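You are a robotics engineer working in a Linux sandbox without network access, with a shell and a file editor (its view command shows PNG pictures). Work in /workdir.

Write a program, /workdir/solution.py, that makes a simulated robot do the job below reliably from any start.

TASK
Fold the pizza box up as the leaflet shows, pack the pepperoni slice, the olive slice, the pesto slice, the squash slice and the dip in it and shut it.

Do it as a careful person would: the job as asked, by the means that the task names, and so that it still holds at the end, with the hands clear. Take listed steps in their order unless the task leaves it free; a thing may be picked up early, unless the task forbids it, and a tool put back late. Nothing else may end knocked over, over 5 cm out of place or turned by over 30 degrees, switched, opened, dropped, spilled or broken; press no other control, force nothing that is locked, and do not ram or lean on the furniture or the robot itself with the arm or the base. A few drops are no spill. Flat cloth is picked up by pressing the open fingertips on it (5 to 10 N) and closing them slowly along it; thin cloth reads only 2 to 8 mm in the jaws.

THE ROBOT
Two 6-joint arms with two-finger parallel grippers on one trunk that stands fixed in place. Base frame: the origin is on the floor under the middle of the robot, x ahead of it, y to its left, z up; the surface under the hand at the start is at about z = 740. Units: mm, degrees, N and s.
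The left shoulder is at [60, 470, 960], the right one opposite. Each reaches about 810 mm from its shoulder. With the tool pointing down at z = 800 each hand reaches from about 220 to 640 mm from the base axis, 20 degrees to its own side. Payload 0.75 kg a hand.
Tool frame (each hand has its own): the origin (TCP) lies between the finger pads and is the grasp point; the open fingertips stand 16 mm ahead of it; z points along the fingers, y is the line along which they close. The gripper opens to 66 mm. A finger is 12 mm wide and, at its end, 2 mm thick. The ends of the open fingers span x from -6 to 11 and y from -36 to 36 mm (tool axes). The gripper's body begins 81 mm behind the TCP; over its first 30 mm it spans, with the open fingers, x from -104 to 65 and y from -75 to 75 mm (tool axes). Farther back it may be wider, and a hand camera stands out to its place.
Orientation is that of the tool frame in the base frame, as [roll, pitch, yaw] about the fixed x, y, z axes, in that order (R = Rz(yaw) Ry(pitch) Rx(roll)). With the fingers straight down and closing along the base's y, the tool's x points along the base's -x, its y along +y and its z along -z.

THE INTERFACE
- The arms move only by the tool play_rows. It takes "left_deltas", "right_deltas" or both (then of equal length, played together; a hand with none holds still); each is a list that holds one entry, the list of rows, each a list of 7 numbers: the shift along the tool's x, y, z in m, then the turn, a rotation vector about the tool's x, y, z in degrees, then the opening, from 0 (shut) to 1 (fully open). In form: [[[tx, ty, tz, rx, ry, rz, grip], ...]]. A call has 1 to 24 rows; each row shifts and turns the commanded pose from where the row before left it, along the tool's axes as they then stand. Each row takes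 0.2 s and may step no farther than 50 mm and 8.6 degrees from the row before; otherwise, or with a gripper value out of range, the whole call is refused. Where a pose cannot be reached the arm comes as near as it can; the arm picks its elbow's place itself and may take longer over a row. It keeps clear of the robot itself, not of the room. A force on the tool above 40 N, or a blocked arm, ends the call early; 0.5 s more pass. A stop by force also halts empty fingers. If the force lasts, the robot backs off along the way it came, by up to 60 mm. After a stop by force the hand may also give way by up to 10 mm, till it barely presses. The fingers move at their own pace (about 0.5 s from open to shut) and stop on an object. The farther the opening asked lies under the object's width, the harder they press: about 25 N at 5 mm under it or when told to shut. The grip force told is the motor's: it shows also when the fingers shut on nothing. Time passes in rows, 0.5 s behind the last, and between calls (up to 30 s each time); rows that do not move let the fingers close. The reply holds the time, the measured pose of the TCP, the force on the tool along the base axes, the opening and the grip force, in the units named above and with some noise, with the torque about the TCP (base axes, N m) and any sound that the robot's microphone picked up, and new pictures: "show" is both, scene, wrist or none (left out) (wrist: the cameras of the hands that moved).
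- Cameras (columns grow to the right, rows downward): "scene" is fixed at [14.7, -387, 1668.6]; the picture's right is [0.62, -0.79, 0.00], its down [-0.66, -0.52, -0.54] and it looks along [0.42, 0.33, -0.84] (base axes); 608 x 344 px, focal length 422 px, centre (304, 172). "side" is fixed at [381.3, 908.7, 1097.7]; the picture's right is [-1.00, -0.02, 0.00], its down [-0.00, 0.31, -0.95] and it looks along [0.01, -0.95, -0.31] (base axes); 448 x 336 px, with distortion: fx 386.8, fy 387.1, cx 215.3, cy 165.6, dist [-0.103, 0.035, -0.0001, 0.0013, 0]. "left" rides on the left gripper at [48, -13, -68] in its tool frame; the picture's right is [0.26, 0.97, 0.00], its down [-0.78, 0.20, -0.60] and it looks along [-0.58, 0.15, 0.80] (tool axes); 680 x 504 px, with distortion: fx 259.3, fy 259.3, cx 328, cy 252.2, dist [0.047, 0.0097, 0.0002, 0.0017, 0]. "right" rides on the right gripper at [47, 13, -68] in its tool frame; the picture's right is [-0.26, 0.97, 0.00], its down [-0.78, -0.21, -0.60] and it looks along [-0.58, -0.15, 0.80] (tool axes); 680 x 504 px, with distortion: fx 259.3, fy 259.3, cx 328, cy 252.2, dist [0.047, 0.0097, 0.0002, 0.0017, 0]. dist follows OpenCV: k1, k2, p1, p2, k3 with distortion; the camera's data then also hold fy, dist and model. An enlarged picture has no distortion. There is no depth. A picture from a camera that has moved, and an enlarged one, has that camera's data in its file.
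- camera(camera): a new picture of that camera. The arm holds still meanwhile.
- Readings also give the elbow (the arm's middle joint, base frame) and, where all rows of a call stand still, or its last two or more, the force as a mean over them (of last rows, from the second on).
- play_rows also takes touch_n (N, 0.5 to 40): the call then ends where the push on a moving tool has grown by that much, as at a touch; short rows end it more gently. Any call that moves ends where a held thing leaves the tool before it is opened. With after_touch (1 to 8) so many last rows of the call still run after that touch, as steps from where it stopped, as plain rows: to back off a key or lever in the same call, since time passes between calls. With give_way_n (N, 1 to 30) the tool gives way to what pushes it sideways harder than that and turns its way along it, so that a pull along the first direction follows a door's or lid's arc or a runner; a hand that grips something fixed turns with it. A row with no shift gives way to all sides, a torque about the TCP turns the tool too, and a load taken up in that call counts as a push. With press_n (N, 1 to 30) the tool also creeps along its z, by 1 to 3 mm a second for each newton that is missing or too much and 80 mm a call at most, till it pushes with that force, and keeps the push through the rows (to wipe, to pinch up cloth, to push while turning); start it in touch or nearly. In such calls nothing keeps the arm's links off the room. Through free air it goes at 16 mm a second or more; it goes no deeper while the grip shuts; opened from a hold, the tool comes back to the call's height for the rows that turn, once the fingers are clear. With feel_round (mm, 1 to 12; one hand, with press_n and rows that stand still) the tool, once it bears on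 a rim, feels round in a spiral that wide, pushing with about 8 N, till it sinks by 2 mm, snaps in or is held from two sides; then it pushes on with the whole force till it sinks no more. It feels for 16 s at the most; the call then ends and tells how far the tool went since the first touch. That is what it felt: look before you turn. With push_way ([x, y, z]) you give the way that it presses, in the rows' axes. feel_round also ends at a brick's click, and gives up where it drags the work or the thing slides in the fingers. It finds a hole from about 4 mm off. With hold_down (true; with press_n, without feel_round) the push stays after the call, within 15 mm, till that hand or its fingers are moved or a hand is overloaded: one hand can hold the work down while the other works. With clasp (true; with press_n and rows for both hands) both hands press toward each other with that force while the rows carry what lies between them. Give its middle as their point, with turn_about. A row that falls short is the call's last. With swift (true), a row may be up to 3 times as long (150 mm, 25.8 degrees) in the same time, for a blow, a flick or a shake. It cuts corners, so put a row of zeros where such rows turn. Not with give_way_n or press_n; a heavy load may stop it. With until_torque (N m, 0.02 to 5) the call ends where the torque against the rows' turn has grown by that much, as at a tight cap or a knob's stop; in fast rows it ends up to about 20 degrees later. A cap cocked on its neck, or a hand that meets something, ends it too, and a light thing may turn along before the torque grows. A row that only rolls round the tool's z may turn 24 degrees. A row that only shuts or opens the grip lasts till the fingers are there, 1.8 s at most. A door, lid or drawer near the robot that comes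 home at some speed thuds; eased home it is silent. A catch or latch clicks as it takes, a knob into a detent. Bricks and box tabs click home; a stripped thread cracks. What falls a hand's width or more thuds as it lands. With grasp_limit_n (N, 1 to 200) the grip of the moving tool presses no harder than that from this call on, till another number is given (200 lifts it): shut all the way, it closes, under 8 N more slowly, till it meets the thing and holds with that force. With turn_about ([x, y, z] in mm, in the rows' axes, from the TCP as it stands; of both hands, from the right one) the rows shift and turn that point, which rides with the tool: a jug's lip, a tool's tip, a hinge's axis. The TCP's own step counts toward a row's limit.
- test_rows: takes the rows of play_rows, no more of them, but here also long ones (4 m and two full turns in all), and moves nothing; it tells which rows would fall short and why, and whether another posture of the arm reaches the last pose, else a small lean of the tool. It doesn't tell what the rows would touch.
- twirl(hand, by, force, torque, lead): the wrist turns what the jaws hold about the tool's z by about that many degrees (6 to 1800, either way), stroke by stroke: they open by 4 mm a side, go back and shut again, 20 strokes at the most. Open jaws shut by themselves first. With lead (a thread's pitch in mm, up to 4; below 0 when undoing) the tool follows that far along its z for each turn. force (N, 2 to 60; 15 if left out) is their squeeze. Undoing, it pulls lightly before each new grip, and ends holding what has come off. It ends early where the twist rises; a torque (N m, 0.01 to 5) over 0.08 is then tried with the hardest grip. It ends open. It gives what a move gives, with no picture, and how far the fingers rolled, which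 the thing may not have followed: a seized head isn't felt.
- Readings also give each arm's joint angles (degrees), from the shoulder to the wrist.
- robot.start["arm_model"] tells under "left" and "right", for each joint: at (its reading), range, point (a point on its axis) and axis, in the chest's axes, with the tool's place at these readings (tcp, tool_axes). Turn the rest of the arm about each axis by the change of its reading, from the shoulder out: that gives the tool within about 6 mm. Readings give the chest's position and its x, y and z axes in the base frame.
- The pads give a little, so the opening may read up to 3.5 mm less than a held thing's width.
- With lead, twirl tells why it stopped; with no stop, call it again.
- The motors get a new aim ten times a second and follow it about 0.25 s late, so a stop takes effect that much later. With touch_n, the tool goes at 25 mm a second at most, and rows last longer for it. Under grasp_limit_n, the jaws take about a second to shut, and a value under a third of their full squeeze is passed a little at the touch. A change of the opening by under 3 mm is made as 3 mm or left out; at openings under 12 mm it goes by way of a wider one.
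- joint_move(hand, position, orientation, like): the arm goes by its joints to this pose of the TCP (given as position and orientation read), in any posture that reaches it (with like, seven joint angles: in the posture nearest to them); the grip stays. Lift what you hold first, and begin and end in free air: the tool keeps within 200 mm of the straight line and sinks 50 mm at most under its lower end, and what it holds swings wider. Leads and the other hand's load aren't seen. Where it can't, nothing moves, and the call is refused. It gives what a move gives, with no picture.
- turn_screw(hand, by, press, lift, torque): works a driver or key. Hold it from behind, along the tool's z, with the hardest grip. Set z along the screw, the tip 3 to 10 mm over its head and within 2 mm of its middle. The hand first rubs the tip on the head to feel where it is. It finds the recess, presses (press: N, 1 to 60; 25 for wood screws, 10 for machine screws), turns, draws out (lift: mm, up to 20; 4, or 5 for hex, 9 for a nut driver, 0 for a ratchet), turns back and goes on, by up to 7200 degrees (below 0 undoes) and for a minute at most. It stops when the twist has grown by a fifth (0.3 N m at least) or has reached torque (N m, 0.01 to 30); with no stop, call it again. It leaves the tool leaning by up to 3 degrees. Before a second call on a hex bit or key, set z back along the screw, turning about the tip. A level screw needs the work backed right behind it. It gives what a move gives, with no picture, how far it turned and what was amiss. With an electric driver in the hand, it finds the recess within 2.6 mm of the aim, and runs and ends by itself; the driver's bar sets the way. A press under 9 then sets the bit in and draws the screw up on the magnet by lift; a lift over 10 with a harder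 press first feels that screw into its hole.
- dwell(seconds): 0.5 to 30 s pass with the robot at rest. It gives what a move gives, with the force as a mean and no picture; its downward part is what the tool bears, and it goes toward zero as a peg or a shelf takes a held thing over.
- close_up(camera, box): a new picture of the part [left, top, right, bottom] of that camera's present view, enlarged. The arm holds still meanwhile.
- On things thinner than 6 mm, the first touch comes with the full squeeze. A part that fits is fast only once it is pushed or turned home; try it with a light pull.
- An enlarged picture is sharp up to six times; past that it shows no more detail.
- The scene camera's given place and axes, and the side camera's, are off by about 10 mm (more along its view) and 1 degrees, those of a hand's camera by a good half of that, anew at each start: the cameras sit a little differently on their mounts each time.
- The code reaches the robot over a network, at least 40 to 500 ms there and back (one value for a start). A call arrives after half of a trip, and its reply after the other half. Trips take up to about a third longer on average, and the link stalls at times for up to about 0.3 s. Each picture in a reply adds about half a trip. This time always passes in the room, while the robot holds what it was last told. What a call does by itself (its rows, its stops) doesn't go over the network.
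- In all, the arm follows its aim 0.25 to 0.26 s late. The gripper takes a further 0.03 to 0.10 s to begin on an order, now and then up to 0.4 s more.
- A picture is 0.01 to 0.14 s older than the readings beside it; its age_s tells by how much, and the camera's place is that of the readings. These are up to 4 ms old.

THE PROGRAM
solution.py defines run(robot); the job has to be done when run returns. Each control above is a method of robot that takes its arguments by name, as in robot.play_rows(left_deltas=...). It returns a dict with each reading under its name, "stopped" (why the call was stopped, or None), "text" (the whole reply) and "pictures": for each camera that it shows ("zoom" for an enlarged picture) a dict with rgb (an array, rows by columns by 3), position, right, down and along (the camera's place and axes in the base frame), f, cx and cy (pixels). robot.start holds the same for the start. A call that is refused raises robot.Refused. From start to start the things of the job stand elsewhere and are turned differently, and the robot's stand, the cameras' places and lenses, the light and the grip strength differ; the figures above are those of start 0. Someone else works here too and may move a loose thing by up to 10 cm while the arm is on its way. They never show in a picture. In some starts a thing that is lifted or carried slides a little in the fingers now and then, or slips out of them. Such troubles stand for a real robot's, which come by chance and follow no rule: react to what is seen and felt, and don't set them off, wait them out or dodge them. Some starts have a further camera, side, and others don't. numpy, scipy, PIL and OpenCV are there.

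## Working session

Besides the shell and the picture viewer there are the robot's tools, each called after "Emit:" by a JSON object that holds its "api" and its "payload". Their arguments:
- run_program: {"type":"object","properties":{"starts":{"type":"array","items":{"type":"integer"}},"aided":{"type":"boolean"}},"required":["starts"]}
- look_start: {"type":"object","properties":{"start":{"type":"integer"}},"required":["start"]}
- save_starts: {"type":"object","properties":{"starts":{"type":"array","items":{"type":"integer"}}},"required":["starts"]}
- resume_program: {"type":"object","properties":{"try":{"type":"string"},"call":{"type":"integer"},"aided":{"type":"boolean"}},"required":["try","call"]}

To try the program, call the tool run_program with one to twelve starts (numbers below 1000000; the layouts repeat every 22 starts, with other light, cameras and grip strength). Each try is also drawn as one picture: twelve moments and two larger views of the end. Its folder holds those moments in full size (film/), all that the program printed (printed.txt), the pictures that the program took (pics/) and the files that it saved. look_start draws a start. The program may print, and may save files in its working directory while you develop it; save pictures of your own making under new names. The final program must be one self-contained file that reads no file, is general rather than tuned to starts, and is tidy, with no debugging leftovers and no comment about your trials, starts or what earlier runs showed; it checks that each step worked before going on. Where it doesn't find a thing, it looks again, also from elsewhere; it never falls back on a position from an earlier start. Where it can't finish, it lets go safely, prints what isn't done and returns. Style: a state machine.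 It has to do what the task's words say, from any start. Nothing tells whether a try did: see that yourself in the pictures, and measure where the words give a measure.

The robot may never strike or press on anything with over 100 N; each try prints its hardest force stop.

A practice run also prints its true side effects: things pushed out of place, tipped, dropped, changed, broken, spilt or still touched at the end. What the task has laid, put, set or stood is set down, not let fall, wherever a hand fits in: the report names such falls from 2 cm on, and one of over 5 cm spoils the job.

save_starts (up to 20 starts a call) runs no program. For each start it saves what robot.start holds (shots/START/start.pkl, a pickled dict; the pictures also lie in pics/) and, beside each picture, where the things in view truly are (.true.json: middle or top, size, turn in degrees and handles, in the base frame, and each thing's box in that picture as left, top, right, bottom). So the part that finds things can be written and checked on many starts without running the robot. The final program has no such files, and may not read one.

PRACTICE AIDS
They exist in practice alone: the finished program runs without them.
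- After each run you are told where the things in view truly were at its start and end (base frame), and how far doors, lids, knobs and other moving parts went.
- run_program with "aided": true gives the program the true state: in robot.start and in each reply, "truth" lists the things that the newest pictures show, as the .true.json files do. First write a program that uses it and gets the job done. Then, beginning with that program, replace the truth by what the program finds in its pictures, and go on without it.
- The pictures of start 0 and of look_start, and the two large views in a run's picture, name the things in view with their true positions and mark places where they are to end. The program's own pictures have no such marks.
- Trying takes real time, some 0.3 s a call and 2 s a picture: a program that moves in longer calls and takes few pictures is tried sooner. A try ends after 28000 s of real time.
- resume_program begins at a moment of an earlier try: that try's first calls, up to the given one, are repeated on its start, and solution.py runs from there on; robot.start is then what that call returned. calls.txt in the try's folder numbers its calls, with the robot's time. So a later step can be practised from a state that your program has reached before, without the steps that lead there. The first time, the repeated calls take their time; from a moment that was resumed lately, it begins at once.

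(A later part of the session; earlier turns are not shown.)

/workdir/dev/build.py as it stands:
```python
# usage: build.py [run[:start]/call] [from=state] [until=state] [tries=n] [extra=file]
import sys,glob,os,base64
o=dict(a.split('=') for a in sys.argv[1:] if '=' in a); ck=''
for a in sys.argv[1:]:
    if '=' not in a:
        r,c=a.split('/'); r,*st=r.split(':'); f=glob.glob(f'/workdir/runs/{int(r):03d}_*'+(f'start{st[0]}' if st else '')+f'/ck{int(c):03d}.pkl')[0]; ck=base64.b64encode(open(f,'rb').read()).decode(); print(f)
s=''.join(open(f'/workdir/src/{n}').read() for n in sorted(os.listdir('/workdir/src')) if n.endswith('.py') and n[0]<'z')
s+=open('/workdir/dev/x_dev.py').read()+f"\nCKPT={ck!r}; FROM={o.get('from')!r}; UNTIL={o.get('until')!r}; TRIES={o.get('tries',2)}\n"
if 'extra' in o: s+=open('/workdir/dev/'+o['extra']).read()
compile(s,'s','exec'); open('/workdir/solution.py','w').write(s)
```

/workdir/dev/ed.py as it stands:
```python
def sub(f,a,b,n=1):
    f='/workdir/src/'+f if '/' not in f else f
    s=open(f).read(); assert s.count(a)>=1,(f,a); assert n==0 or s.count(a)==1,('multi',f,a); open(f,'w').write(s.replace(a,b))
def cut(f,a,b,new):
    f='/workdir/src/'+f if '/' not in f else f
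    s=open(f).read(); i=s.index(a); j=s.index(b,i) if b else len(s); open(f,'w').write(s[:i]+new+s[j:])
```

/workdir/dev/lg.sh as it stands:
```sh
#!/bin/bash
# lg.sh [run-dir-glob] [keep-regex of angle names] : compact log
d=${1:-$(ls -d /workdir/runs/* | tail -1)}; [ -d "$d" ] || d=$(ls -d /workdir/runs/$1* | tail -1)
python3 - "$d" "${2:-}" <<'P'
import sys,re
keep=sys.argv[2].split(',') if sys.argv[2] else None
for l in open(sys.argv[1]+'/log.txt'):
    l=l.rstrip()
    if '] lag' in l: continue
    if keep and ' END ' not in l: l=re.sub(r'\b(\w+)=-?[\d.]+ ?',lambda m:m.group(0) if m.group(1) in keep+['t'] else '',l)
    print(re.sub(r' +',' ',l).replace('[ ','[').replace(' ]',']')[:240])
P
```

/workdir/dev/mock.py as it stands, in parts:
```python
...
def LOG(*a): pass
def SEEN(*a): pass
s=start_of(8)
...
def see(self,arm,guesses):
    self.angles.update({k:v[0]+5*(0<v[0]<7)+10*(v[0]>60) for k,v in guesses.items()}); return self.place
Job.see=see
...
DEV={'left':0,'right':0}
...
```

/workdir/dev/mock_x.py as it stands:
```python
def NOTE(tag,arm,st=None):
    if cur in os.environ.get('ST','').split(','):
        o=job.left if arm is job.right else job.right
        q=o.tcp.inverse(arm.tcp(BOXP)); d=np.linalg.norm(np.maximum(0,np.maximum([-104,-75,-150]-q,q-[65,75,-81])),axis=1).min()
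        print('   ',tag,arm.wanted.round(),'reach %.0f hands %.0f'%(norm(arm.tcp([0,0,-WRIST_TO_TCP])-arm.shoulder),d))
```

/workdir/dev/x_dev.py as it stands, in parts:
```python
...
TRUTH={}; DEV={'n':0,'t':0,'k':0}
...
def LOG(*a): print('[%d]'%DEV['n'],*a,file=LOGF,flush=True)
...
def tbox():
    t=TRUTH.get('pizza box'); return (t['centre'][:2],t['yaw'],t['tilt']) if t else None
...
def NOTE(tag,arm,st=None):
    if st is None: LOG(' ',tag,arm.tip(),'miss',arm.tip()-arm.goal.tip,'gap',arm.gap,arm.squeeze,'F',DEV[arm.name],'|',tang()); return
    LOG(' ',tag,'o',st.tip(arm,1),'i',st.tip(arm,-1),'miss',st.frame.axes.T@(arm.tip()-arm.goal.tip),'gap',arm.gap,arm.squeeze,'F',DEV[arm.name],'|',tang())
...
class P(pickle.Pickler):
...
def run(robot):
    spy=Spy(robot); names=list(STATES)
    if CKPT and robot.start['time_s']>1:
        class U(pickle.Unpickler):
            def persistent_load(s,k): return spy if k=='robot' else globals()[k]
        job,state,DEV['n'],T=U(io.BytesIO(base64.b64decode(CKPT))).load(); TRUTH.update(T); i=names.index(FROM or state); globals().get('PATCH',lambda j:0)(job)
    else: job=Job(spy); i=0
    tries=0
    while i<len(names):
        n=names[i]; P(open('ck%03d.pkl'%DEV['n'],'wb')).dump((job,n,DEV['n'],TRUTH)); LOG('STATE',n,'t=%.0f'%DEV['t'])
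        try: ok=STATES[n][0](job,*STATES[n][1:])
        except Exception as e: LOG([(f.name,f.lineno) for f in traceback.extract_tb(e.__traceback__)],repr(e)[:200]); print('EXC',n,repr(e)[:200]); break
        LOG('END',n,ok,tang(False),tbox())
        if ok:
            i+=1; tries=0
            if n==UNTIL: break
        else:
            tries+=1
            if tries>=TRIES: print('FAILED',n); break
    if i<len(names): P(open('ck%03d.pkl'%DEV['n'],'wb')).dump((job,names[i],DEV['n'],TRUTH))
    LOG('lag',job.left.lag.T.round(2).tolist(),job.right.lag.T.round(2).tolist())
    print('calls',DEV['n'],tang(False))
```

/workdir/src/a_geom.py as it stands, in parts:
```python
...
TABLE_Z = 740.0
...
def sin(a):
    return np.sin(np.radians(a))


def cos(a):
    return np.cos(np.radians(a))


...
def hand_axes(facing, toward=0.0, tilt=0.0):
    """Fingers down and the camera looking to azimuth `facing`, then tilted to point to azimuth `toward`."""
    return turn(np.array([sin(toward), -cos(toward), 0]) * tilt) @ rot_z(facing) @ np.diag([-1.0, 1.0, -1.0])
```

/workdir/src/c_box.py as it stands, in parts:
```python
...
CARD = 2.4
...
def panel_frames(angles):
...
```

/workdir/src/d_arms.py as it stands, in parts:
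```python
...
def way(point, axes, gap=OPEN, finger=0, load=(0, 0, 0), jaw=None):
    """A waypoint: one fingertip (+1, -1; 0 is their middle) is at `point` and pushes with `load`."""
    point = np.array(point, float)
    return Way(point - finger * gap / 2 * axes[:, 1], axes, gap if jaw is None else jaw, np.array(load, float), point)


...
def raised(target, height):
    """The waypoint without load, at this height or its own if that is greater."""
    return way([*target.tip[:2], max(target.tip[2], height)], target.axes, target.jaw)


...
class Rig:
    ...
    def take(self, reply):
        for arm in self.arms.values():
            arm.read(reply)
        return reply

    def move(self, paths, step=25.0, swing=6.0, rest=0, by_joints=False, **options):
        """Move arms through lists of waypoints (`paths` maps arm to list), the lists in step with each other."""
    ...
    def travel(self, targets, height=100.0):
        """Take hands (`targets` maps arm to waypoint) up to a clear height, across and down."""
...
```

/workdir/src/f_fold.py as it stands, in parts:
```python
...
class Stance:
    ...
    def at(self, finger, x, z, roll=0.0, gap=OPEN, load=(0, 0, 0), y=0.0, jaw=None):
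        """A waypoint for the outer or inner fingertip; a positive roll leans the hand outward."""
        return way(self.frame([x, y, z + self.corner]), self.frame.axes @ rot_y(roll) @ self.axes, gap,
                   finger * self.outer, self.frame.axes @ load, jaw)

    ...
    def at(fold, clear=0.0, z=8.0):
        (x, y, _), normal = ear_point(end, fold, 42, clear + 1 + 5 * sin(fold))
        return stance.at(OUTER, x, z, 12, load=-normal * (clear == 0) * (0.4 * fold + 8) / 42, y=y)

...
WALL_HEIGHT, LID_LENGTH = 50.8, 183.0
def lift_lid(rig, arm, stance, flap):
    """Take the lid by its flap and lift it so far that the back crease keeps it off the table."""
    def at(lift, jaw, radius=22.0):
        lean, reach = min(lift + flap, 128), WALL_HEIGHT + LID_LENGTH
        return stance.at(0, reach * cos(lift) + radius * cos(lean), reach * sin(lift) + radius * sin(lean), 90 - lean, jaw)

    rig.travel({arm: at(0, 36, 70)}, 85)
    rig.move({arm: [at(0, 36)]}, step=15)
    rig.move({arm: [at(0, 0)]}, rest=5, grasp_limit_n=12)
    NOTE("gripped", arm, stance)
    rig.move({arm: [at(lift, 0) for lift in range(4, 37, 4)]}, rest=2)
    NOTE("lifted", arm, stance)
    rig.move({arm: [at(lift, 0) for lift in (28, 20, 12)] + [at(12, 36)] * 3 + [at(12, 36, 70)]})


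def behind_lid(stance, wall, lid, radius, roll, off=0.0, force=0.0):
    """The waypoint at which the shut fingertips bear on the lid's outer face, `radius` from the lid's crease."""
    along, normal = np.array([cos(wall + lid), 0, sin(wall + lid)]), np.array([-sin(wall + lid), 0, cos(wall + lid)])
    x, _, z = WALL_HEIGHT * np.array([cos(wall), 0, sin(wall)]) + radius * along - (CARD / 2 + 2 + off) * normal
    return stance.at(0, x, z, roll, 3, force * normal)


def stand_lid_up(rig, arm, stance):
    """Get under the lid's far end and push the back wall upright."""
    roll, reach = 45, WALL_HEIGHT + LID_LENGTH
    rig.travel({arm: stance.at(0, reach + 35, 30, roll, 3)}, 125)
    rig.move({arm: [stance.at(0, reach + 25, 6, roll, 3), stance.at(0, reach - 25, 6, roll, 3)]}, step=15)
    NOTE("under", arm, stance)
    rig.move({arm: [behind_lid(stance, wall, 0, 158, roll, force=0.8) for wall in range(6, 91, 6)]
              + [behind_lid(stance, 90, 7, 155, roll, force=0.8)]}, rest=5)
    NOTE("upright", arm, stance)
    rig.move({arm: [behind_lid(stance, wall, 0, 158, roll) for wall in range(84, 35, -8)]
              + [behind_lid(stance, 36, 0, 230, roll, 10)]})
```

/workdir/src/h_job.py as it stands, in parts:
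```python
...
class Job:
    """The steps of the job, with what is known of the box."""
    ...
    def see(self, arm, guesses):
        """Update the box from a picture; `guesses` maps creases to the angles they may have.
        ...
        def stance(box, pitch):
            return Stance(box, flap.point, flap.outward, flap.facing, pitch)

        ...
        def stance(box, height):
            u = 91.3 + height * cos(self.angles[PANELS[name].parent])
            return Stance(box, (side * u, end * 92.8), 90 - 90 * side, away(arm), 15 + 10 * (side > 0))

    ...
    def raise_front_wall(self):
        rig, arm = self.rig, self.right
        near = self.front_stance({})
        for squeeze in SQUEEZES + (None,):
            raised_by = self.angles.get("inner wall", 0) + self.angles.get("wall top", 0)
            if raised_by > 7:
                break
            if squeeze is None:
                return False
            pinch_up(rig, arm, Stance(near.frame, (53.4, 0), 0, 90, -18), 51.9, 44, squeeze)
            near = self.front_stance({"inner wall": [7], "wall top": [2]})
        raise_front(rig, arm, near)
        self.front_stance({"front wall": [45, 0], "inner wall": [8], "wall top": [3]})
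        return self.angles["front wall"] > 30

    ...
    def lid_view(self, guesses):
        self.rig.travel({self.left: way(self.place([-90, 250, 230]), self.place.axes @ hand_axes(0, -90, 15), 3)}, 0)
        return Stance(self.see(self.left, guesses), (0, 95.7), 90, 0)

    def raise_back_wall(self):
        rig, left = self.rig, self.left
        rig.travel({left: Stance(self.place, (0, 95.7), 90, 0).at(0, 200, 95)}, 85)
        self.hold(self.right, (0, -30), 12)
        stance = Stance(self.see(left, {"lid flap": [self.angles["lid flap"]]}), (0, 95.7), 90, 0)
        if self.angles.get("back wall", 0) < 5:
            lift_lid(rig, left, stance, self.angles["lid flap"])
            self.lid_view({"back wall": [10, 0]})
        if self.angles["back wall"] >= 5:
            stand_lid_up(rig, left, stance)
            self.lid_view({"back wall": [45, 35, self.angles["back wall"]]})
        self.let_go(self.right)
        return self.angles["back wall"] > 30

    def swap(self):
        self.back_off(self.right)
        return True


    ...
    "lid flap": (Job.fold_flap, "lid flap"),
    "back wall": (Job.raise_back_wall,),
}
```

```bash
cd /workdir/dev; python3 - <<'E'
from ed import *
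sub('f_fold.py','min(lift + flap, 128)','min(lift + flap, 120)')
sub('f_fold.py','''for lift in range(4, 37, 4)]}, rest=2)
''','''for lift in range(5, 56, 5)]})
    rig.take(rig.robot.dwell(seconds=8))
''')
sub('f_fold.py','''(28, 20, 12)] + [at(12, 36)] * 3 + [at(12, 36, 70)]})''','''(48, 40, 32, 24, 18)] + [at(18, 36)] * 3 + [at(18, 36, 70)]})''')
sub('f_fold.py','''    rig.move({arm: [stance.at(0, reach + 25, 6, roll, 3), stance.at(0, reach - 25, 6, roll, 3)]}, step=15)
''','''    rig.move({arm: [stance.at(0, x, 1.5, roll, 3, (0, 0, -2)) for x in (reach + 25, reach - 22)]}, step=12)
''')
sub('h_job.py','''        if self.angles.get("back wall", 0) < 5:
            lift_lid(rig, left, stance, self.angles["lid flap"])
            self.lid_view({"back wall": [10, 0]})
        if self.angles["back wall"] >= 5:
''','''        if self.lid_height() < 8:
            lift_lid(rig, left, stance, self.angles["lid flap"])
            self.lid_view({"back wall": [12, 0]})
        if self.lid_height() >= 8:
''')
sub('h_job.py','''    def raise_back_wall(self):''','''    def lid_height(self):
        return panel_frames(self.angles)["lid"]([0, 329.5, 0])[2]

    def raise_back_wall(self):''')
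sub('h_job.py','return self.angles["back wall"] > 30','return self.lid_height() > 100')
E
ST="back wall" python3 mock.py 5 -14 | tail -6; python3 build.py 47/510
```

```text
    hold [ 41.  40.  92.  18.  39. 118.] reach 461 hands 229
    gripped [ 33.  30. 104.  -2.  47.  35.] reach 418 hands 245
    lifted [ 51.  47.  39. -20. 116.  46.] reach 588 hands 141
    under [ 14.  37. 117.  77.  45. -52.] reach 366 hands 318
    upright [42. 27. 83. 46. 47. 17.] reach 492 hands 181
back wall       True miss=0 reachl=588 q6=123 q5=39 xmin=254 xmax=516 zmin=18 hands=137 rows=142 reachr=503
/workdir/runs/047_start8/ck510.pkl
```

Emit:
{"api": "resume_program", "payload": {"try": "047_start8", "call": 510, "aided": true}}

```text
start 8: the program ran to its end; ended at 1192 s after 19 calls; force stops 0; side effects: none; picture: runs/048_start8/film.png
truly, at the start (base frame, mm): pizza box middle [355.0, 49.0, 741.0], turned 3.0 degrees; pepperoni slice middle [326.0, -290.0, 759.0], turned -89.0 degrees; pizza box inside top [355.0, 50.0, 742.0], turned 3.0 degrees; olive slice middle [332.0, -380.0, 759.0], turned -88.0 degrees; pesto slice middle [434.0, -284.0, 759.0], turned -84.0 degrees; squash slice middle [440.0, -374.0, 759.0], turned -88.0 degrees; dip middle [539.0, -323.0, 760.0], turned -87.0 degrees; pizza box left front ear middle [245.0, -78.0, 741.0], turned to -0.0 degrees (shut 90.0, open 0.0); pizza box front wall middle [361.0, -72.0, 741.0], turned to -0.0 degrees (shut 90.0, open 0.0); pizza box left side middle [239.0, 44.0, 741.0], turned to 0.0 degrees (shut 90.0, open 0.0); pizza box wall top middle [362.0, -100.0, 741.0], turned to -0.0 degrees (shut 90.0, open 0.0); pizza box inner wall middle [363.0, -128.0, 741.0], turned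 to -0.0 degrees (shut 90.0, open 0.0); pizza box right front ear middle [477.0, -68.0, 741.0], turned to -0.0 degrees (shut 90.0, open 0.0); pizza box right side middle [472.0, 54.0, 741.0], turned to 0.0 degrees (shut 90.0, open 0.0); pizza box left back ear middle [234.0, 164.0, 741.0], turned to 0.0 degrees (shut 90.0, open 0.0); pizza box back wall middle [350.0, 170.0, 741.0], turned to -0.0 degrees (shut 90.0, open 0.0)
truly, at the end (base frame, mm): pizza box middle [398.0, -79.0, 741.0], turned -1.0 degrees; pepperoni slice middle [326.0, -290.0, 759.0], turned -89.0 degrees; pizza box inside top [398.0, -77.0, 742.0], turned -1.0 degrees; olive slice middle [332.0, -380.0, 759.0], turned -88.0 degrees; pesto slice middle [434.0, -284.0, 759.0], turned -84.0 degrees; squash slice middle [440.0, -374.0, 759.0], turned -88.0 degrees; dip middle [539.0, -323.0, 760.0], turned -87.0 degrees; pizza box wall top middle [396.0, -172.0, 792.0], turned to 91.2 degrees (shut 90.0, open 0.0); pizza box inner wall middle [396.0, -168.0, 767.0], turned to 88.0 degrees (shut 90.0, open 0.0); pizza box front wall middle [396.0, -174.0, 767.0], turned to 89.4 degrees (shut 90.0, open 0.0); pizza box right side middle [489.0, -80.0, 767.0], turned to 89.3 degrees (shut 90.0, open 0.0); pizza box left side middle [306.0, -77.0, 767.0], turned to 89.3 degrees (shut 90.0, open 0.0); pizza box right back ear middle [463.0, 14.0, 767.0], turned to 88.1 degrees (shut 90.0, open 0.0); pizza box left back ear middle [335.0, 15.0, 767.0], turned to 89.5 degrees (shut 90.0, open 0.0); pizza box lid flap middle [403.0, 221.0, 867.0], turned to 74.6 degrees (shut 90.0, open 0.0); pizza box left lid wing middle [312.0, 140.0, 825.0], turned to 83.8 degrees (shut 90.0, open 0.0)
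truly, parts that move: pizza box left front ear turns from 90 (shut) to 0 (open) degrees: -0 at the start, -0 to -0 on the way, -0 at the end; pizza box front wall turns from 90 (shut) to 0 (open) degrees: -0 at the start, -0 to 89.4 on the way, 89.4 at the end; pizza box left side turns from 90 (shut) to 0 (open) degrees: 0 at the start, 0 to 89.4 on the way, 89.3 at the end; pizza box wall top turns from 90 (shut) to 0 (open) degrees: -0 at the start, -0 to 91.2 on the way, 91.2 at the end; pizza box inner wall turns from 90 (shut) to 0 (open) degrees: -0 at the start, -0 to 88 on the way, 88 at the end; pizza box right front ear turns from 90 (shut) to 0 (open) degrees: -0 at the start, -0 to -0 on the way, -0 at the end; pizza box right side turns from 90 (shut) to 0 (open) degrees: 0 at the start, 0 to 89.3 on the way, 89.3 at the end; pizza box left back ear turns from 90 (shut) to 0 (open) degrees: 0 at the start, 0 to 89.5 on the way, 89.5 at the end
calls 529 lf=74.6 fbe=88.1 nbe=89.5 lid=10.6 bw=27.5 fg=90.7 ng=83.8 fs=89.3 ns=89.3 wt=91.2 fw=89.4 iw=88 ffe=89.6 nfe=89.6
```

```bash
cd /workdir; dev/lg.sh "" ng,fg,lf,bw,lid
```

```text
[510] STATE back wall t=1136
[513] hold [394. -107.3 742.2] miss [-1.5 -1.1 -1.5] gap 65.8 0.0 F [-1. 1. 14.] | lf=74.5 fg=90.7 ng=83.8 
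[514] see l 63 63 [396.3 -76.4] -1.5 ng=85 fg=91 lf=75 | T ([399.0, -79.0], -1.0, 0) lf=74.5 fg=90.7 ng=83.8 
[517] gripped o [239.1 -1. 18.7] i [237.5 -1. 19.2] miss [-1.2 -1. -2.3] gap 1.7 13.7 F [1. 0. 4.] | lf=75.5 fg=90.7 ng=83.8 
[519] lifted o [125.4 3.7 207.4] i [123.9 3.7 206.6] miss [1.5 3.7 -3.6] gap 1.7 14.0 F [-7. 9. -5.] | lf=62.5 lid=10.3 fg=90.7 ng=83.8 
[522] see l 213 217 [394.6 -75.3] -1.0 ng=85 fg=91 lf=75 bw=13 lid=1 | T ([398.0, -79.0], -1.0, 0) bw=15.2 ng=83.8 
[524] under o [232.6 -16. -0.2] i [229.3 -16. 3.] miss [19.1 -16. -0.1] gap 4.6 0.1 F [-9. 18. 19.] | lf=74.7 lid=-1.6 fg=90.7 
[525] upright o [-15.2 8.6 203.7] i [-18.4 8.7 206.9] miss [-1.1 8.6 0.3] gap 4.6 0.1 F [-10. 9. 1.] | lf=74.6 lid=10.6 fg=90.7 ng=83.8 
[528] see l 232 237 [395.2 -75.1] -0.9 ng=84 fg=92 lf=75 bw=26 lid=1 | T ([397.0, -79.0], -1.0, 0) lf=74.6 bw=27.5 
[529] END back wall True lf=74.6 fbe=88.1 nbe=89.5 lid=10.6 bw=27.5 fg=90.7 ng=83.8 fs=89.3 ns=89.3 wt=91.2 fw=89.4 iw=88 ffe=89.6 nfe=89.6 ([398.0, -79.0], -1.0, 0)
```

```bash
cd /workdir
cd dev; python3 - <<'E'
from ed import *
cut('f_fold.py','def stand_lid_up',None,'''def get_under_lid(rig, arm, stance, wall, lid):
    """Bring the shut fingertips from behind to under the lid's far end."""
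    under = behind_lid(stance, wall, lid, 158, 8)
    outside = way(behind_lid(stance, wall, lid, 225, 12).tip, under.axes, 3)
    rig.travel({arm: raised(outside, TABLE_Z + 15)}, 135)
    rig.move({arm: [raised(target, TABLE_Z + 8) for target in (outside, behind_lid(stance, wall, lid, 158, 22))]}, step=15)
    NOTE("under", arm, stance)


def stand_lid_up(rig, arm, stance, wall):
    """Push the lid up from behind till the back wall stands against the ears."""
    rig.move({arm: [behind_lid(stance, angle, 0, 158, force=0.8) for angle in np.linspace(wall, 90, 13)]
              + [behind_lid(stance, 90, 7, 155, force=0.8)]}, rest=5)
    NOTE("upright", arm, stance)


def let_lid_down(rig, arm, stance):
    rig.move({arm: [behind_lid(stance, wall, 0, 158) for wall in range(84, 19, -8)] + [behind_lid(stance, 20, 0, 230, 10)]})


def before_flap(box, lid, flap, radius, off=0.0, force=0.0):
    """The waypoint at which the open fingertips bear on the outer face of the lid's flap, from in front."""
    lean = lid + flap
    along, normal = np.array([0, -sin(lean), cos(lean)]), np.array([0, -cos(lean), -sin(lean)])
    crease = np.array([0, 95.7 - LID_LENGTH * sin(lid), WALL_HEIGHT + LID_LENGTH * cos(lid)])
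    return before_box(box, crease + radius * along - (CARD / 2 + off) * normal, force * normal)


def before_box(box, point, load=(0, 0, 0)):
    """The waypoint at which the open fingertips' foremost edge is at this point, the hand leaning to the front."""
    axes = box.axes @ hand_axes(-90, 90, 38)
    return way(box(point) - 5 * axes[:, 0], axes, load=box.axes @ load)
''')
sub('f_fold.py','def behind_lid(stance, wall, lid, radius, roll, off=0.0, force=0.0):','def behind_lid(stance, wall, lid, radius, off=0.0, force=0.0):')
sub('f_fold.py','return stance.at(0, x, z, roll, 3, force * normal)','return stance.at(0, x, z, 45, 3, force * normal)')
sub('h_job.py','''            stand_lid_up(rig, left, stance)
            self.lid_view({"back wall": [45, 35, self.angles["back wall"]]})''','''            get_under_lid(rig, left, stance, self.angles["back wall"], self.angles["lid"])
            stand_lid_up(rig, left, stance, self.angles["back wall"])
            let_lid_down(rig, left, stance)
            self.lid_view({"back wall": [28, 38, self.angles["back wall"]]})''')
sub('h_job.py','return self.lid_height() > 100','return self.lid_height() > 75')
sub('h_job.py','''    def swap(self):''','''    def shut_lid(self):
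        rig, left, right = self.rig, self.left, self.right
        rig.travel({right: before_box(self.place, (0, -100, 110))})
        box = self.see(right, {})
        stance = self.lid_view({"back wall": [self.angles["back wall"]]})
        rig.move({right: [before_box(box, (0, -112, 70)), before_box(box, (0, -108, 28)), before_box(box, (0, -98.5, 28))]}, step=15)
        NOTE("stop", right)
        get_under_lid(rig, left, stance, self.angles["back wall"], self.angles["lid"])
        stand_lid_up(rig, left, stance, self.angles["back wall"])

        def push(lid, force=1.0):
            return behind_lid(stance, 90, lid, np.interp(lid, [7, 65], [155, 130]), force=force)

        for lids in ((14, 21), (28, 35, 42), (49, 56, 62)):
            rig.move({left: [push(lid) for lid in lids]})
            NOTE("lid", left, stance)
        flap = self.angles["lid flap"]
        rig.move({right: [before_box(box, (0, -120, 35)), before_flap(box, 66, flap, 35, 14)]})
        rig.move({left: [push(66)], right: [before_flap(box, 66, flap, 35, 3)]}, rest=1)
        NOTE("ready", left, stance)
        for lid, fold, radius, force in ((68, flap + 8, 34, 1.5), (70, 92, 32, 2.3), (72.5, 104, 28, 3), (76, 106, 20, 3), (80, 104, 14, 3)):
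            rig.move({left: [push(lid, 1 + force / 2)], right: [before_flap(box, lid, fold, radius, 0, force)]}, step=6)
            NOTE("tuck l", left, stance); NOTE("tuck r", right); LOG(tbox())
        rig.move({right: [before_box(box, (0, -115, 75)), before_box(box, (0, -150, 110))]})
        NOTE("free", left, stance)
        rig.move({left: [push(85, 1.5), push(90, 1.5), push(90, 10)]}, step=6, rest=10)
        NOTE("home", left, stance)
        rig.move({left: [push(90, 0), push(80, 0), push(60, 0)]}, step=8)
        NOTE("off", left, stance)
        rig.take(rig.robot.dwell(seconds=10))
        self.see(right, {"back wall": [90], "lid": [90, 75, 50], "lid flap": [90, 75]})
        return True

    def swap(self):''')
sub('h_job.py','''    "back wall": (Job.raise_back_wall,),
''','''    "back wall": (Job.raise_back_wall,),
    "shut": (Job.shut_lid,),
''')
sub('/workdir/dev/x_dev.py',"    if i<len(names): P(open('ck%03d.pkl'%DEV['n'],'wb')).dump((job,names[i],DEV['n'],TRUTH))","    P(open('ck%03d.pkl'%DEV['n'],'wb')).dump((job,names[min(i,len(names)-1)],DEV['n'],TRUTH))")
E
sed -i 's/^def SEEN(\*a): pass/def SEEN(*a): pass\ndef tbox(): pass/' mock.py; ST="shut" python3 mock.py 0 -14 | tail -24; python3 build.py 47/510
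```

```text
near side       True miss=0 reachl=468 q6=118 q5=24 xmin=198 xmax=511 zmin=36 hands=28 rows=98 reachr=524
far side        True miss=0 reachl=590 q6=119 q5=33 xmin=286 xmax=626 zmin=36 hands=38 rows=84 reachr=493
far back ear    True miss=0 reachl=502 q6=120 q5=35 xmin=315 xmax=574 zmin=36 hands=81 rows=114 reachr=509
near back ear   True miss=0 reachl=473 q6=127 q5=12 xmin=231 xmax=543 zmin=77 hands=60 rows=77
swap            True miss=0 reachr=506 q6=117 q5=35 xmin=327 xmax=477 zmin=36 hands=99 rows=10
far front ear   True miss=0 reachr=558 q6=123 q5=35 xmin=261 xmax=570 zmin=55 hands=63 rows=93 reachl=458
near front ear  True miss=0 reachr=536 q6=145 q5=22 xmin=234 xmax=543 zmin=77 hands=43 rows=74
front wall      True miss=0 reachr=572 q6=137 q5=32 xmin=258 xmax=509 zmin=28 hands=0 rows=138
inner wall      True miss=0 reachr=582 q6=130 q5=35 xmin=205 xmax=562 zmin=59 hands=0 rows=315 reachl=530
near wing       True miss=0 reachl=454 q6=133 q5=20 xmin=200 xmax=519 zmin=36 hands=17 rows=99 reachr=571
far wing        True miss=0 reachl=547 q6=133 q5=41 xmin=301 xmax=611 zmin=36 hands=29 rows=82 reachr=557
lid flap        True miss=0 reachl=442 q6=133 q5=35 xmin=308 xmax=517 zmin=36 hands=51 rows=94 reachr=568
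/workdir/runs/047_start8/ck510.pklTraceback (most recent call last):
  File "/workdir/dev/mock.py", line 45, in <module>
    ok=STATES[cur][0](job,*STATES[cur][1:]); print('%-15s'%cur,ok,' '.join('%s=%.0f'%kv for kv in stat.get(cur,{}).items()))
  File "<string>", line 1223, in raise_back_wall
KeyError: 'lid'
```

```bash
cd /workdir/dev; python3 - <<'E'
from ed import *
sub('h_job.py','51.9, 44, squeeze','51.9, 40, squeeze')
sub('/workdir/dev/mock.py',"for k,v in guesses.items()}); return","for k,v in guesses.items()}); self.angles.setdefault('lid',0); return")
E
ST="shut" python3 mock.py 0 -14 | tail -24; python3 build.py 47/510
```

```text
far wing        True miss=0 reachl=547 q6=133 q5=41 xmin=301 xmax=611 zmin=36 hands=29 rows=82 reachr=557
lid flap        True miss=0 reachl=442 q6=133 q5=35 xmin=308 xmax=517 zmin=36 hands=51 rows=94 reachr=568
back wall       True miss=0 reachl=585 q6=123 q5=39 xmin=249 xmax=511 zmin=36 hands=137 rows=145 reachr=500
    stop [ 24.  32. 115.  68.  37.  57.] reach 376 hands 375
    under [ 17.  24. 118.  69.  47. -37.] reach 360 hands 424
    upright [43. 26. 84. 46. 46. 16.] reach 488 hands 279
    lid [46. 32. 78. 45. 45. 20.] reach 508 hands 243
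    lid [49. 40. 69. 44. 43. 23.] reach 530 hands 190
    lid [50. 47. 65. 45. 40. 22.] reach 542 hands 146
    ready [51. 48. 64. 45. 39. 22.] reach 543 hands 99
    tuck l [51. 49. 63. 45. 39. 22.] reach 545 hands 92
    tuck r [ 26.  24. 113.  58.  41.  72.] reach 383 hands 92
    tuck l [51. 50. 63. 45. 39. 22.] reach 546 hands 95
    tuck r [ 26.  24. 113.  59.  41.  70.] reach 381 hands 95
    tuck l [51. 51. 62. 46. 39. 22.] reach 547 hands 88
    tuck r [ 26.  25. 113.  59.  40.  70.] reach 383 hands 88
    tuck l [51. 52. 62. 46. 38. 21.] reach 548 hands 85
    tuck r [ 26.  25. 113.  60.  40.  69.] reach 382 hands 85
    tuck l [51. 53. 61. 46. 38. 21.] reach 550 hands 85
    tuck r [ 26.  26. 113.  61.  39.  67.] reach 381 hands 85
    free [51. 53. 61. 46. 38. 21.] reach 550 hands 150
    home [51. 56. 60. 48. 36. 18.] reach 552 hands 153
    off [50. 47. 65. 45. 40. 23.] reach 541 hands 164
shut            True miss=0 reachr=465 q6=123 q5=36 xmin=249 xmax=508 zmin=37 hands=81 rows=112 reachl=552
/workdir/runs/047_start8/ck510.pkl
```

Emit:
{"api": "resume_program", "payload": {"try": "047_start8", "call": 510, "aided": true}}

```text
start 8: the program ran to its end; ended at 1245 s after 42 calls; force stops 0; side effects: pizza lid is still touched; picture: runs/049_start8/film.png
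truly, at the start (base frame, mm): pizza box middle [355.0, 49.0, 741.0], turned 3.0 degrees; pepperoni slice middle [326.0, -290.0, 759.0], turned -89.0 degrees; pizza box inside top [355.0, 50.0, 742.0], turned 3.0 degrees; olive slice middle [332.0, -380.0, 759.0], turned -88.0 degrees; pesto slice middle [434.0, -284.0, 759.0], turned -84.0 degrees; squash slice middle [440.0, -374.0, 759.0], turned -88.0 degrees; dip middle [539.0, -323.0, 760.0], turned -87.0 degrees; pizza box left front ear middle [245.0, -78.0, 741.0], turned to -0.0 degrees (shut 90.0, open 0.0); pizza box front wall middle [361.0, -72.0, 741.0], turned to -0.0 degrees (shut 90.0, open 0.0); pizza box left side middle [239.0, 44.0, 741.0], turned to 0.0 degrees (shut 90.0, open 0.0); pizza box wall top middle [362.0, -100.0, 741.0], turned to -0.0 degrees (shut 90.0, open 0.0); pizza box inner wall middle [363.0, -128.0, 741.0], turned to -0.0 degrees (shut 90.0, open 0.0); pizza box right front ear middle [477.0, -68.0, 741.0], turned to -0.0 degrees (shut 90.0, open 0.0); pizza box right side middle [472.0, 54.0, 741.0], turned to 0.0 degrees (shut 90.0, open 0.0); pizza box left back ear middle [234.0, 164.0, 741.0], turned to 0.0 degrees (shut 90.0, open 0.0); pizza box back wall middle [350.0, 170.0, 741.0], turned to -0.0 degrees (shut 90.0, open 0.0)
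truly, at the end (base frame, mm): pizza box middle [407.0, -73.0, 741.0], turned -1.0 degrees; pepperoni slice middle [326.0, -290.0, 759.0], turned -89.0 degrees; pizza box inside top [407.0, -72.0, 742.0], turned -1.0 degrees; olive slice middle [332.0, -380.0, 759.0], turned -88.0 degrees; pesto slice middle [434.0, -284.0, 759.0], turned -84.0 degrees; squash slice middle [440.0, -374.0, 759.0], turned -88.0 degrees; dip middle [539.0, -323.0, 760.0], turned -87.0 degrees; pizza box lid middle [407.0, -52.0, 836.0], turned to 66.3 degrees (shut 90.0, open 0.0); pizza box lid flap middle [406.0, -149.0, 894.0], turned to -7.6 degrees (shut 90.0, open 0.0); pizza box left lid wing middle [319.0, -64.0, 821.0], turned to 87.4 degrees (shut 90.0, open 0.0); pizza box wall top middle [406.0, -166.0, 792.0], turned to 91.1 degrees (shut 90.0, open 0.0); pizza box right lid wing middle [494.0, -66.0, 821.0], turned to 90.3 degrees (shut 90.0, open 0.0); pizza box front wall middle [406.0, -169.0, 767.0], turned to 89.4 degrees (shut 90.0, open 0.0); pizza box inner wall middle [406.0, -163.0, 767.0], turned to 88.0 degrees (shut 90.0, open 0.0); pizza box left front ear middle [344.0, -165.0, 767.0], turned to 89.6 degrees (shut 90.0, open 0.0); pizza box left side middle [315.0, -72.0, 767.0], turned to 89.3 degrees (shut 90.0, open 0.0)
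truly, parts that move: pizza box left front ear turns from 90 (shut) to 0 (open) degrees: -0 at the start, -0 to 89.6 on the way, 89.6 at the end; pizza box front wall turns from 90 (shut) to 0 (open) degrees: -0 at the start, -0 to 89.5 on the way, 89.4 at the end; pizza box left side turns from 90 (shut) to 0 (open) degrees: 0 at the start, 0 to 89.3 on the way, 89.3 at the end; pizza box wall top turns from 90 (shut) to 0 (open) degrees: -0 at the start, -0 to 91.2 on the way, 91.1 at the end; pizza box inner wall turns from 90 (shut) to 0 (open) degrees: -0 at the start, -0 to 88 on the way, 88 at the end; pizza box right front ear turns from 90 (shut) to 0 (open) degrees: -0 at the start, -0 to 89.6 on the way, 89.6 at the end; pizza box right side turns from 90 (shut) to 0 (open) degrees: 0 at the start, 0 to 89.3 on the way, 89.3 at the end; pizza box left back ear turns from 90 (shut) to 0 (open) degrees: 0 at the start, 0 to 89.5 on the way, 89.5 at the end
calls 552 lf=-7.6 fbe=88.1 nbe=89.5 lid=66.3 bw=28.3 fg=90.3 ng=87.4 fs=89.3 ns=89.3 wt=91.1 fw=89.4 iw=88 ffe=89.6 nfe=89.6
```

```bash
cd /workdir; dev/lg.sh "" lf,bw,lid
```

```text
[510] STATE back wall t=1136
[513] hold [392.3 -107.2 742.2] miss [-3.2 -1. -1.5] gap 66.0 0.0 F [-2. 0. 13.] | lf=74.5 
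[514] see l 63 63 [396.3 -76.4] -1.5 lf=75 | T ([399.0, -79.0], -1.0, 0) lf=74.5 
[517] gripped o [239.4 -0.2 18.8] i [237.7 -0.2 19.3] miss [-0.9 -0.2 -2.2] gap 1.7 14.3 F [1. 1. 4.] | lf=75.1 
[519] lifted o [124.8 4.6 207.7] i [123.3 4.6 206.8] miss [0.9 4.6 -3.3] gap 1.7 14.3 F [-6. 9. -5.] | lf=62.3 lid=10.4 
[522] see l 213 213 [395. -75.3] -1.0 lf=75 bw=13 lid=1 | T ([398.0, -78.0], -1.0, 0) bw=15.4 
[524] under o [210.9 -5. 25.8] i [207.8 -4.9 29.] miss [0.7 -4.9 0.6] gap 4.4 0.1 F [-6. 4. 5.] | lf=74.6 lid=-0.7 
[525] upright o [-15.2 8.2 204.2] i [-18.4 8.3 207.4] miss [-1.1 8.2 0.8] gap 4.6 0.1 F [-9. 9. 0.] | lf=74.6 lid=10.5 
[528] see l 239 241 [394.6 -74.8] -1.1 lf=73 bw=27 lid=0 | T ([398.0, -78.0], -1.0, 0) lf=74.8 bw=28.3 
[529] END back wall True lf=74.8 fbe=88.1 nbe=89.5 lid=10.5 bw=28.3 fg=90.7 ng=83.8 fs=89.3 ns=89.3 wt=91.2 fw=89.4 iw=88 ffe=89.6 nfe=89.6 ([398.0, -78.0], -1.0, 0)
[529] STATE shut t=1192
[531] see r 40 40 [395.8 -74.8] -1.2 lf=73 bw=27 lid=0 | T ([398.0, -78.0], -1.0, 0) lf=74.8 lid=-1 
[533] see l 232 235 [394.8 -75.] -1.0 lf=74 bw=27 lid=0 | T ([398.0, -78.0], -1.0, 0) lf=74.8 
[534] stop [395.1 -177.3 766.5] miss [1.4 -0.6 0.2] gap 66.0 0.1 F [-6. -4. 6.] | lf=74.8 
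[536] under o [199. -5.5 73.3] i [195.8 -5.5 76.6] miss [0.8 -5.5 0.1] gap 4.6 0.0 F [-8. 3. 5.] | lf=74.8 lid=-0.9 
[537] upright o [-14.8 1.9 205.2] i [-18. 1.9 208.4] miss [-0.7 1.9 1.8] gap 4.6 0.1 F [-10. 8. -0.] | lf=74.7 lid=7.5 
[538] lid o [-48.4 5.5 190.2] i [-51.7 5.5 193.5] miss [0.3 5.5 0.8] gap 4.6 0.0 F [-10. 10. 2.] | lf=74.7 lid=11.9 
[539] lid o [-88.4 2.9 155.5] i [-91.7 2.9 158.8] miss [1.2 2.9 0.2] gap 4.6 0.3 F [-10. 12. 2.] | lf=74.7 lid=39.2 
[540] lid o [-110.9 0.1 111.6] i [-114.1 0.1 114.8] miss [2. 0.1 -2.] gap 4.6 0.0 F [-9. 12. 4.] | lf=74.7 lid=61.7 
[542] ready o [-114.9 0.5 104.6] i [-118. 0.5 107.8] miss [1. 0.5 -0.4] gap 4.4 0.1 F [-9. 11. 4.] | lf=74.7 lid=65.1 
[543] tuck l o [-116.1 1.3 99.] i [-119.4 1.2 102.3] miss [1.6 1.3 -1.8] gap 4.6 0.1 F [-11. 12. 4.] | lf=83.6 lid=67.9 
[543] tuck r [393.7 -169. 829.3] miss [-0.1 1.5 0.4] gap 66.0 0.0 F [-6. -5. 3.] | lf=83.6 lid=67.9 
[543] ([402.0, -75.0], -1.0, 0)
[544] tuck l o [-118.2 3.1 93.1] i [-121.5 3. 96.4] miss [1.2 3. -3.5] gap 4.6 0.2 F [-9. 12. 4.] | lf=88.2 lid=71.8 
[544] tuck r [391.5 -161.1 822.1] miss [-2.4 4.6 0.4] gap 66.0 0.0 F [-7. -6. 4.] | lf=88.2 lid=71.8 
[544] ([401.0, -70.0], 0.0, 0)
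[545] tuck l o [-119.3 3.2 86.5] i [-122.5 3.1 89.7] miss [2.1 3.1 -4.8] gap 4.6 0.1 F [-9. 12. 4.] | lf=87.6 lid=75.3 
[545] tuck r [390.1 -153.3 818.1] miss [-3.9 6.8 1.7] gap 66.0 0.0 F [-8. -5. 4.] | lf=87.6 lid=75.3 
[545] ([401.0, -62.0], 0.0, 0)
[546] tuck l o [-122.5 1.3 84.8] i [-125.5 1.3 87.9] miss [1.4 1.3 1.] gap 4.4 0.0 F [-9. 13. 9.] | lf=84.9 lid=76.1 
[546] tuck r [392.1 -153.6 818.3] miss [-1.9 7.2 4.8] gap 66.0 0.0 F [1. -2. 4.] | lf=84.9 lid=76.1 
[546] ([402.0, -62.0], 0.0, 0)
[547] tuck l o [-125.8 -3.5 83.9] i [-128.7 -3.5 86.9] miss [0.2 -3.5 8.9] gap 4.1 0.0 F [-10. 14. 11.] | lf=84.3 lid=76.2 
[547] tuck r [392.7 -160.5 808.9] miss [-1.3 2.6 2.] gap 66.0 0.0 F [-0. -5. 6.] | lf=84.3 lid=76.2 
[547] ([406.0, -66.0], -1.0, 0)
[548] free o [-126.2 -4. 82.7] i [-129. -4. 85.7] miss [-0.1 -4. 7.7] gap 4.1 0.0 F [-8. 13. 10.] | lf=82.1 lid=76.7 
[549] home o [-126.7 -2.7 51.3] i [-128. -2.8 52.7] miss [2.6 -2.8 -2.] gap 1.9 0.1 F [6. -8. 12.] | lf=-32.4 lid=92.8 
[550] off o [-112.7 2.1 117.8] i [-115.2 2. 120.4] miss [-1.1 2. -0.6] gap 3.6 0.0 F [12. -14. -7.] | lf=-7.6 lid=68.8 
[552] see r 27 29 [404. -73.9] -0.6 lf=90 bw=90 lid=90 | T ([407.0, -73.0], -1.0, 0) lf=-7.6 lid=66.3 
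[552] END shut True lf=-7.6 fbe=88.1 nbe=89.5 lid=66.3 bw=28.3 fg=90.3 ng=87.4 fs=89.3 ns=89.3 wt=91.1 fw=89.4 iw=88 ffe=89.6 nfe=89.6 ([407.0, -73.0], -1.0, 0)
```

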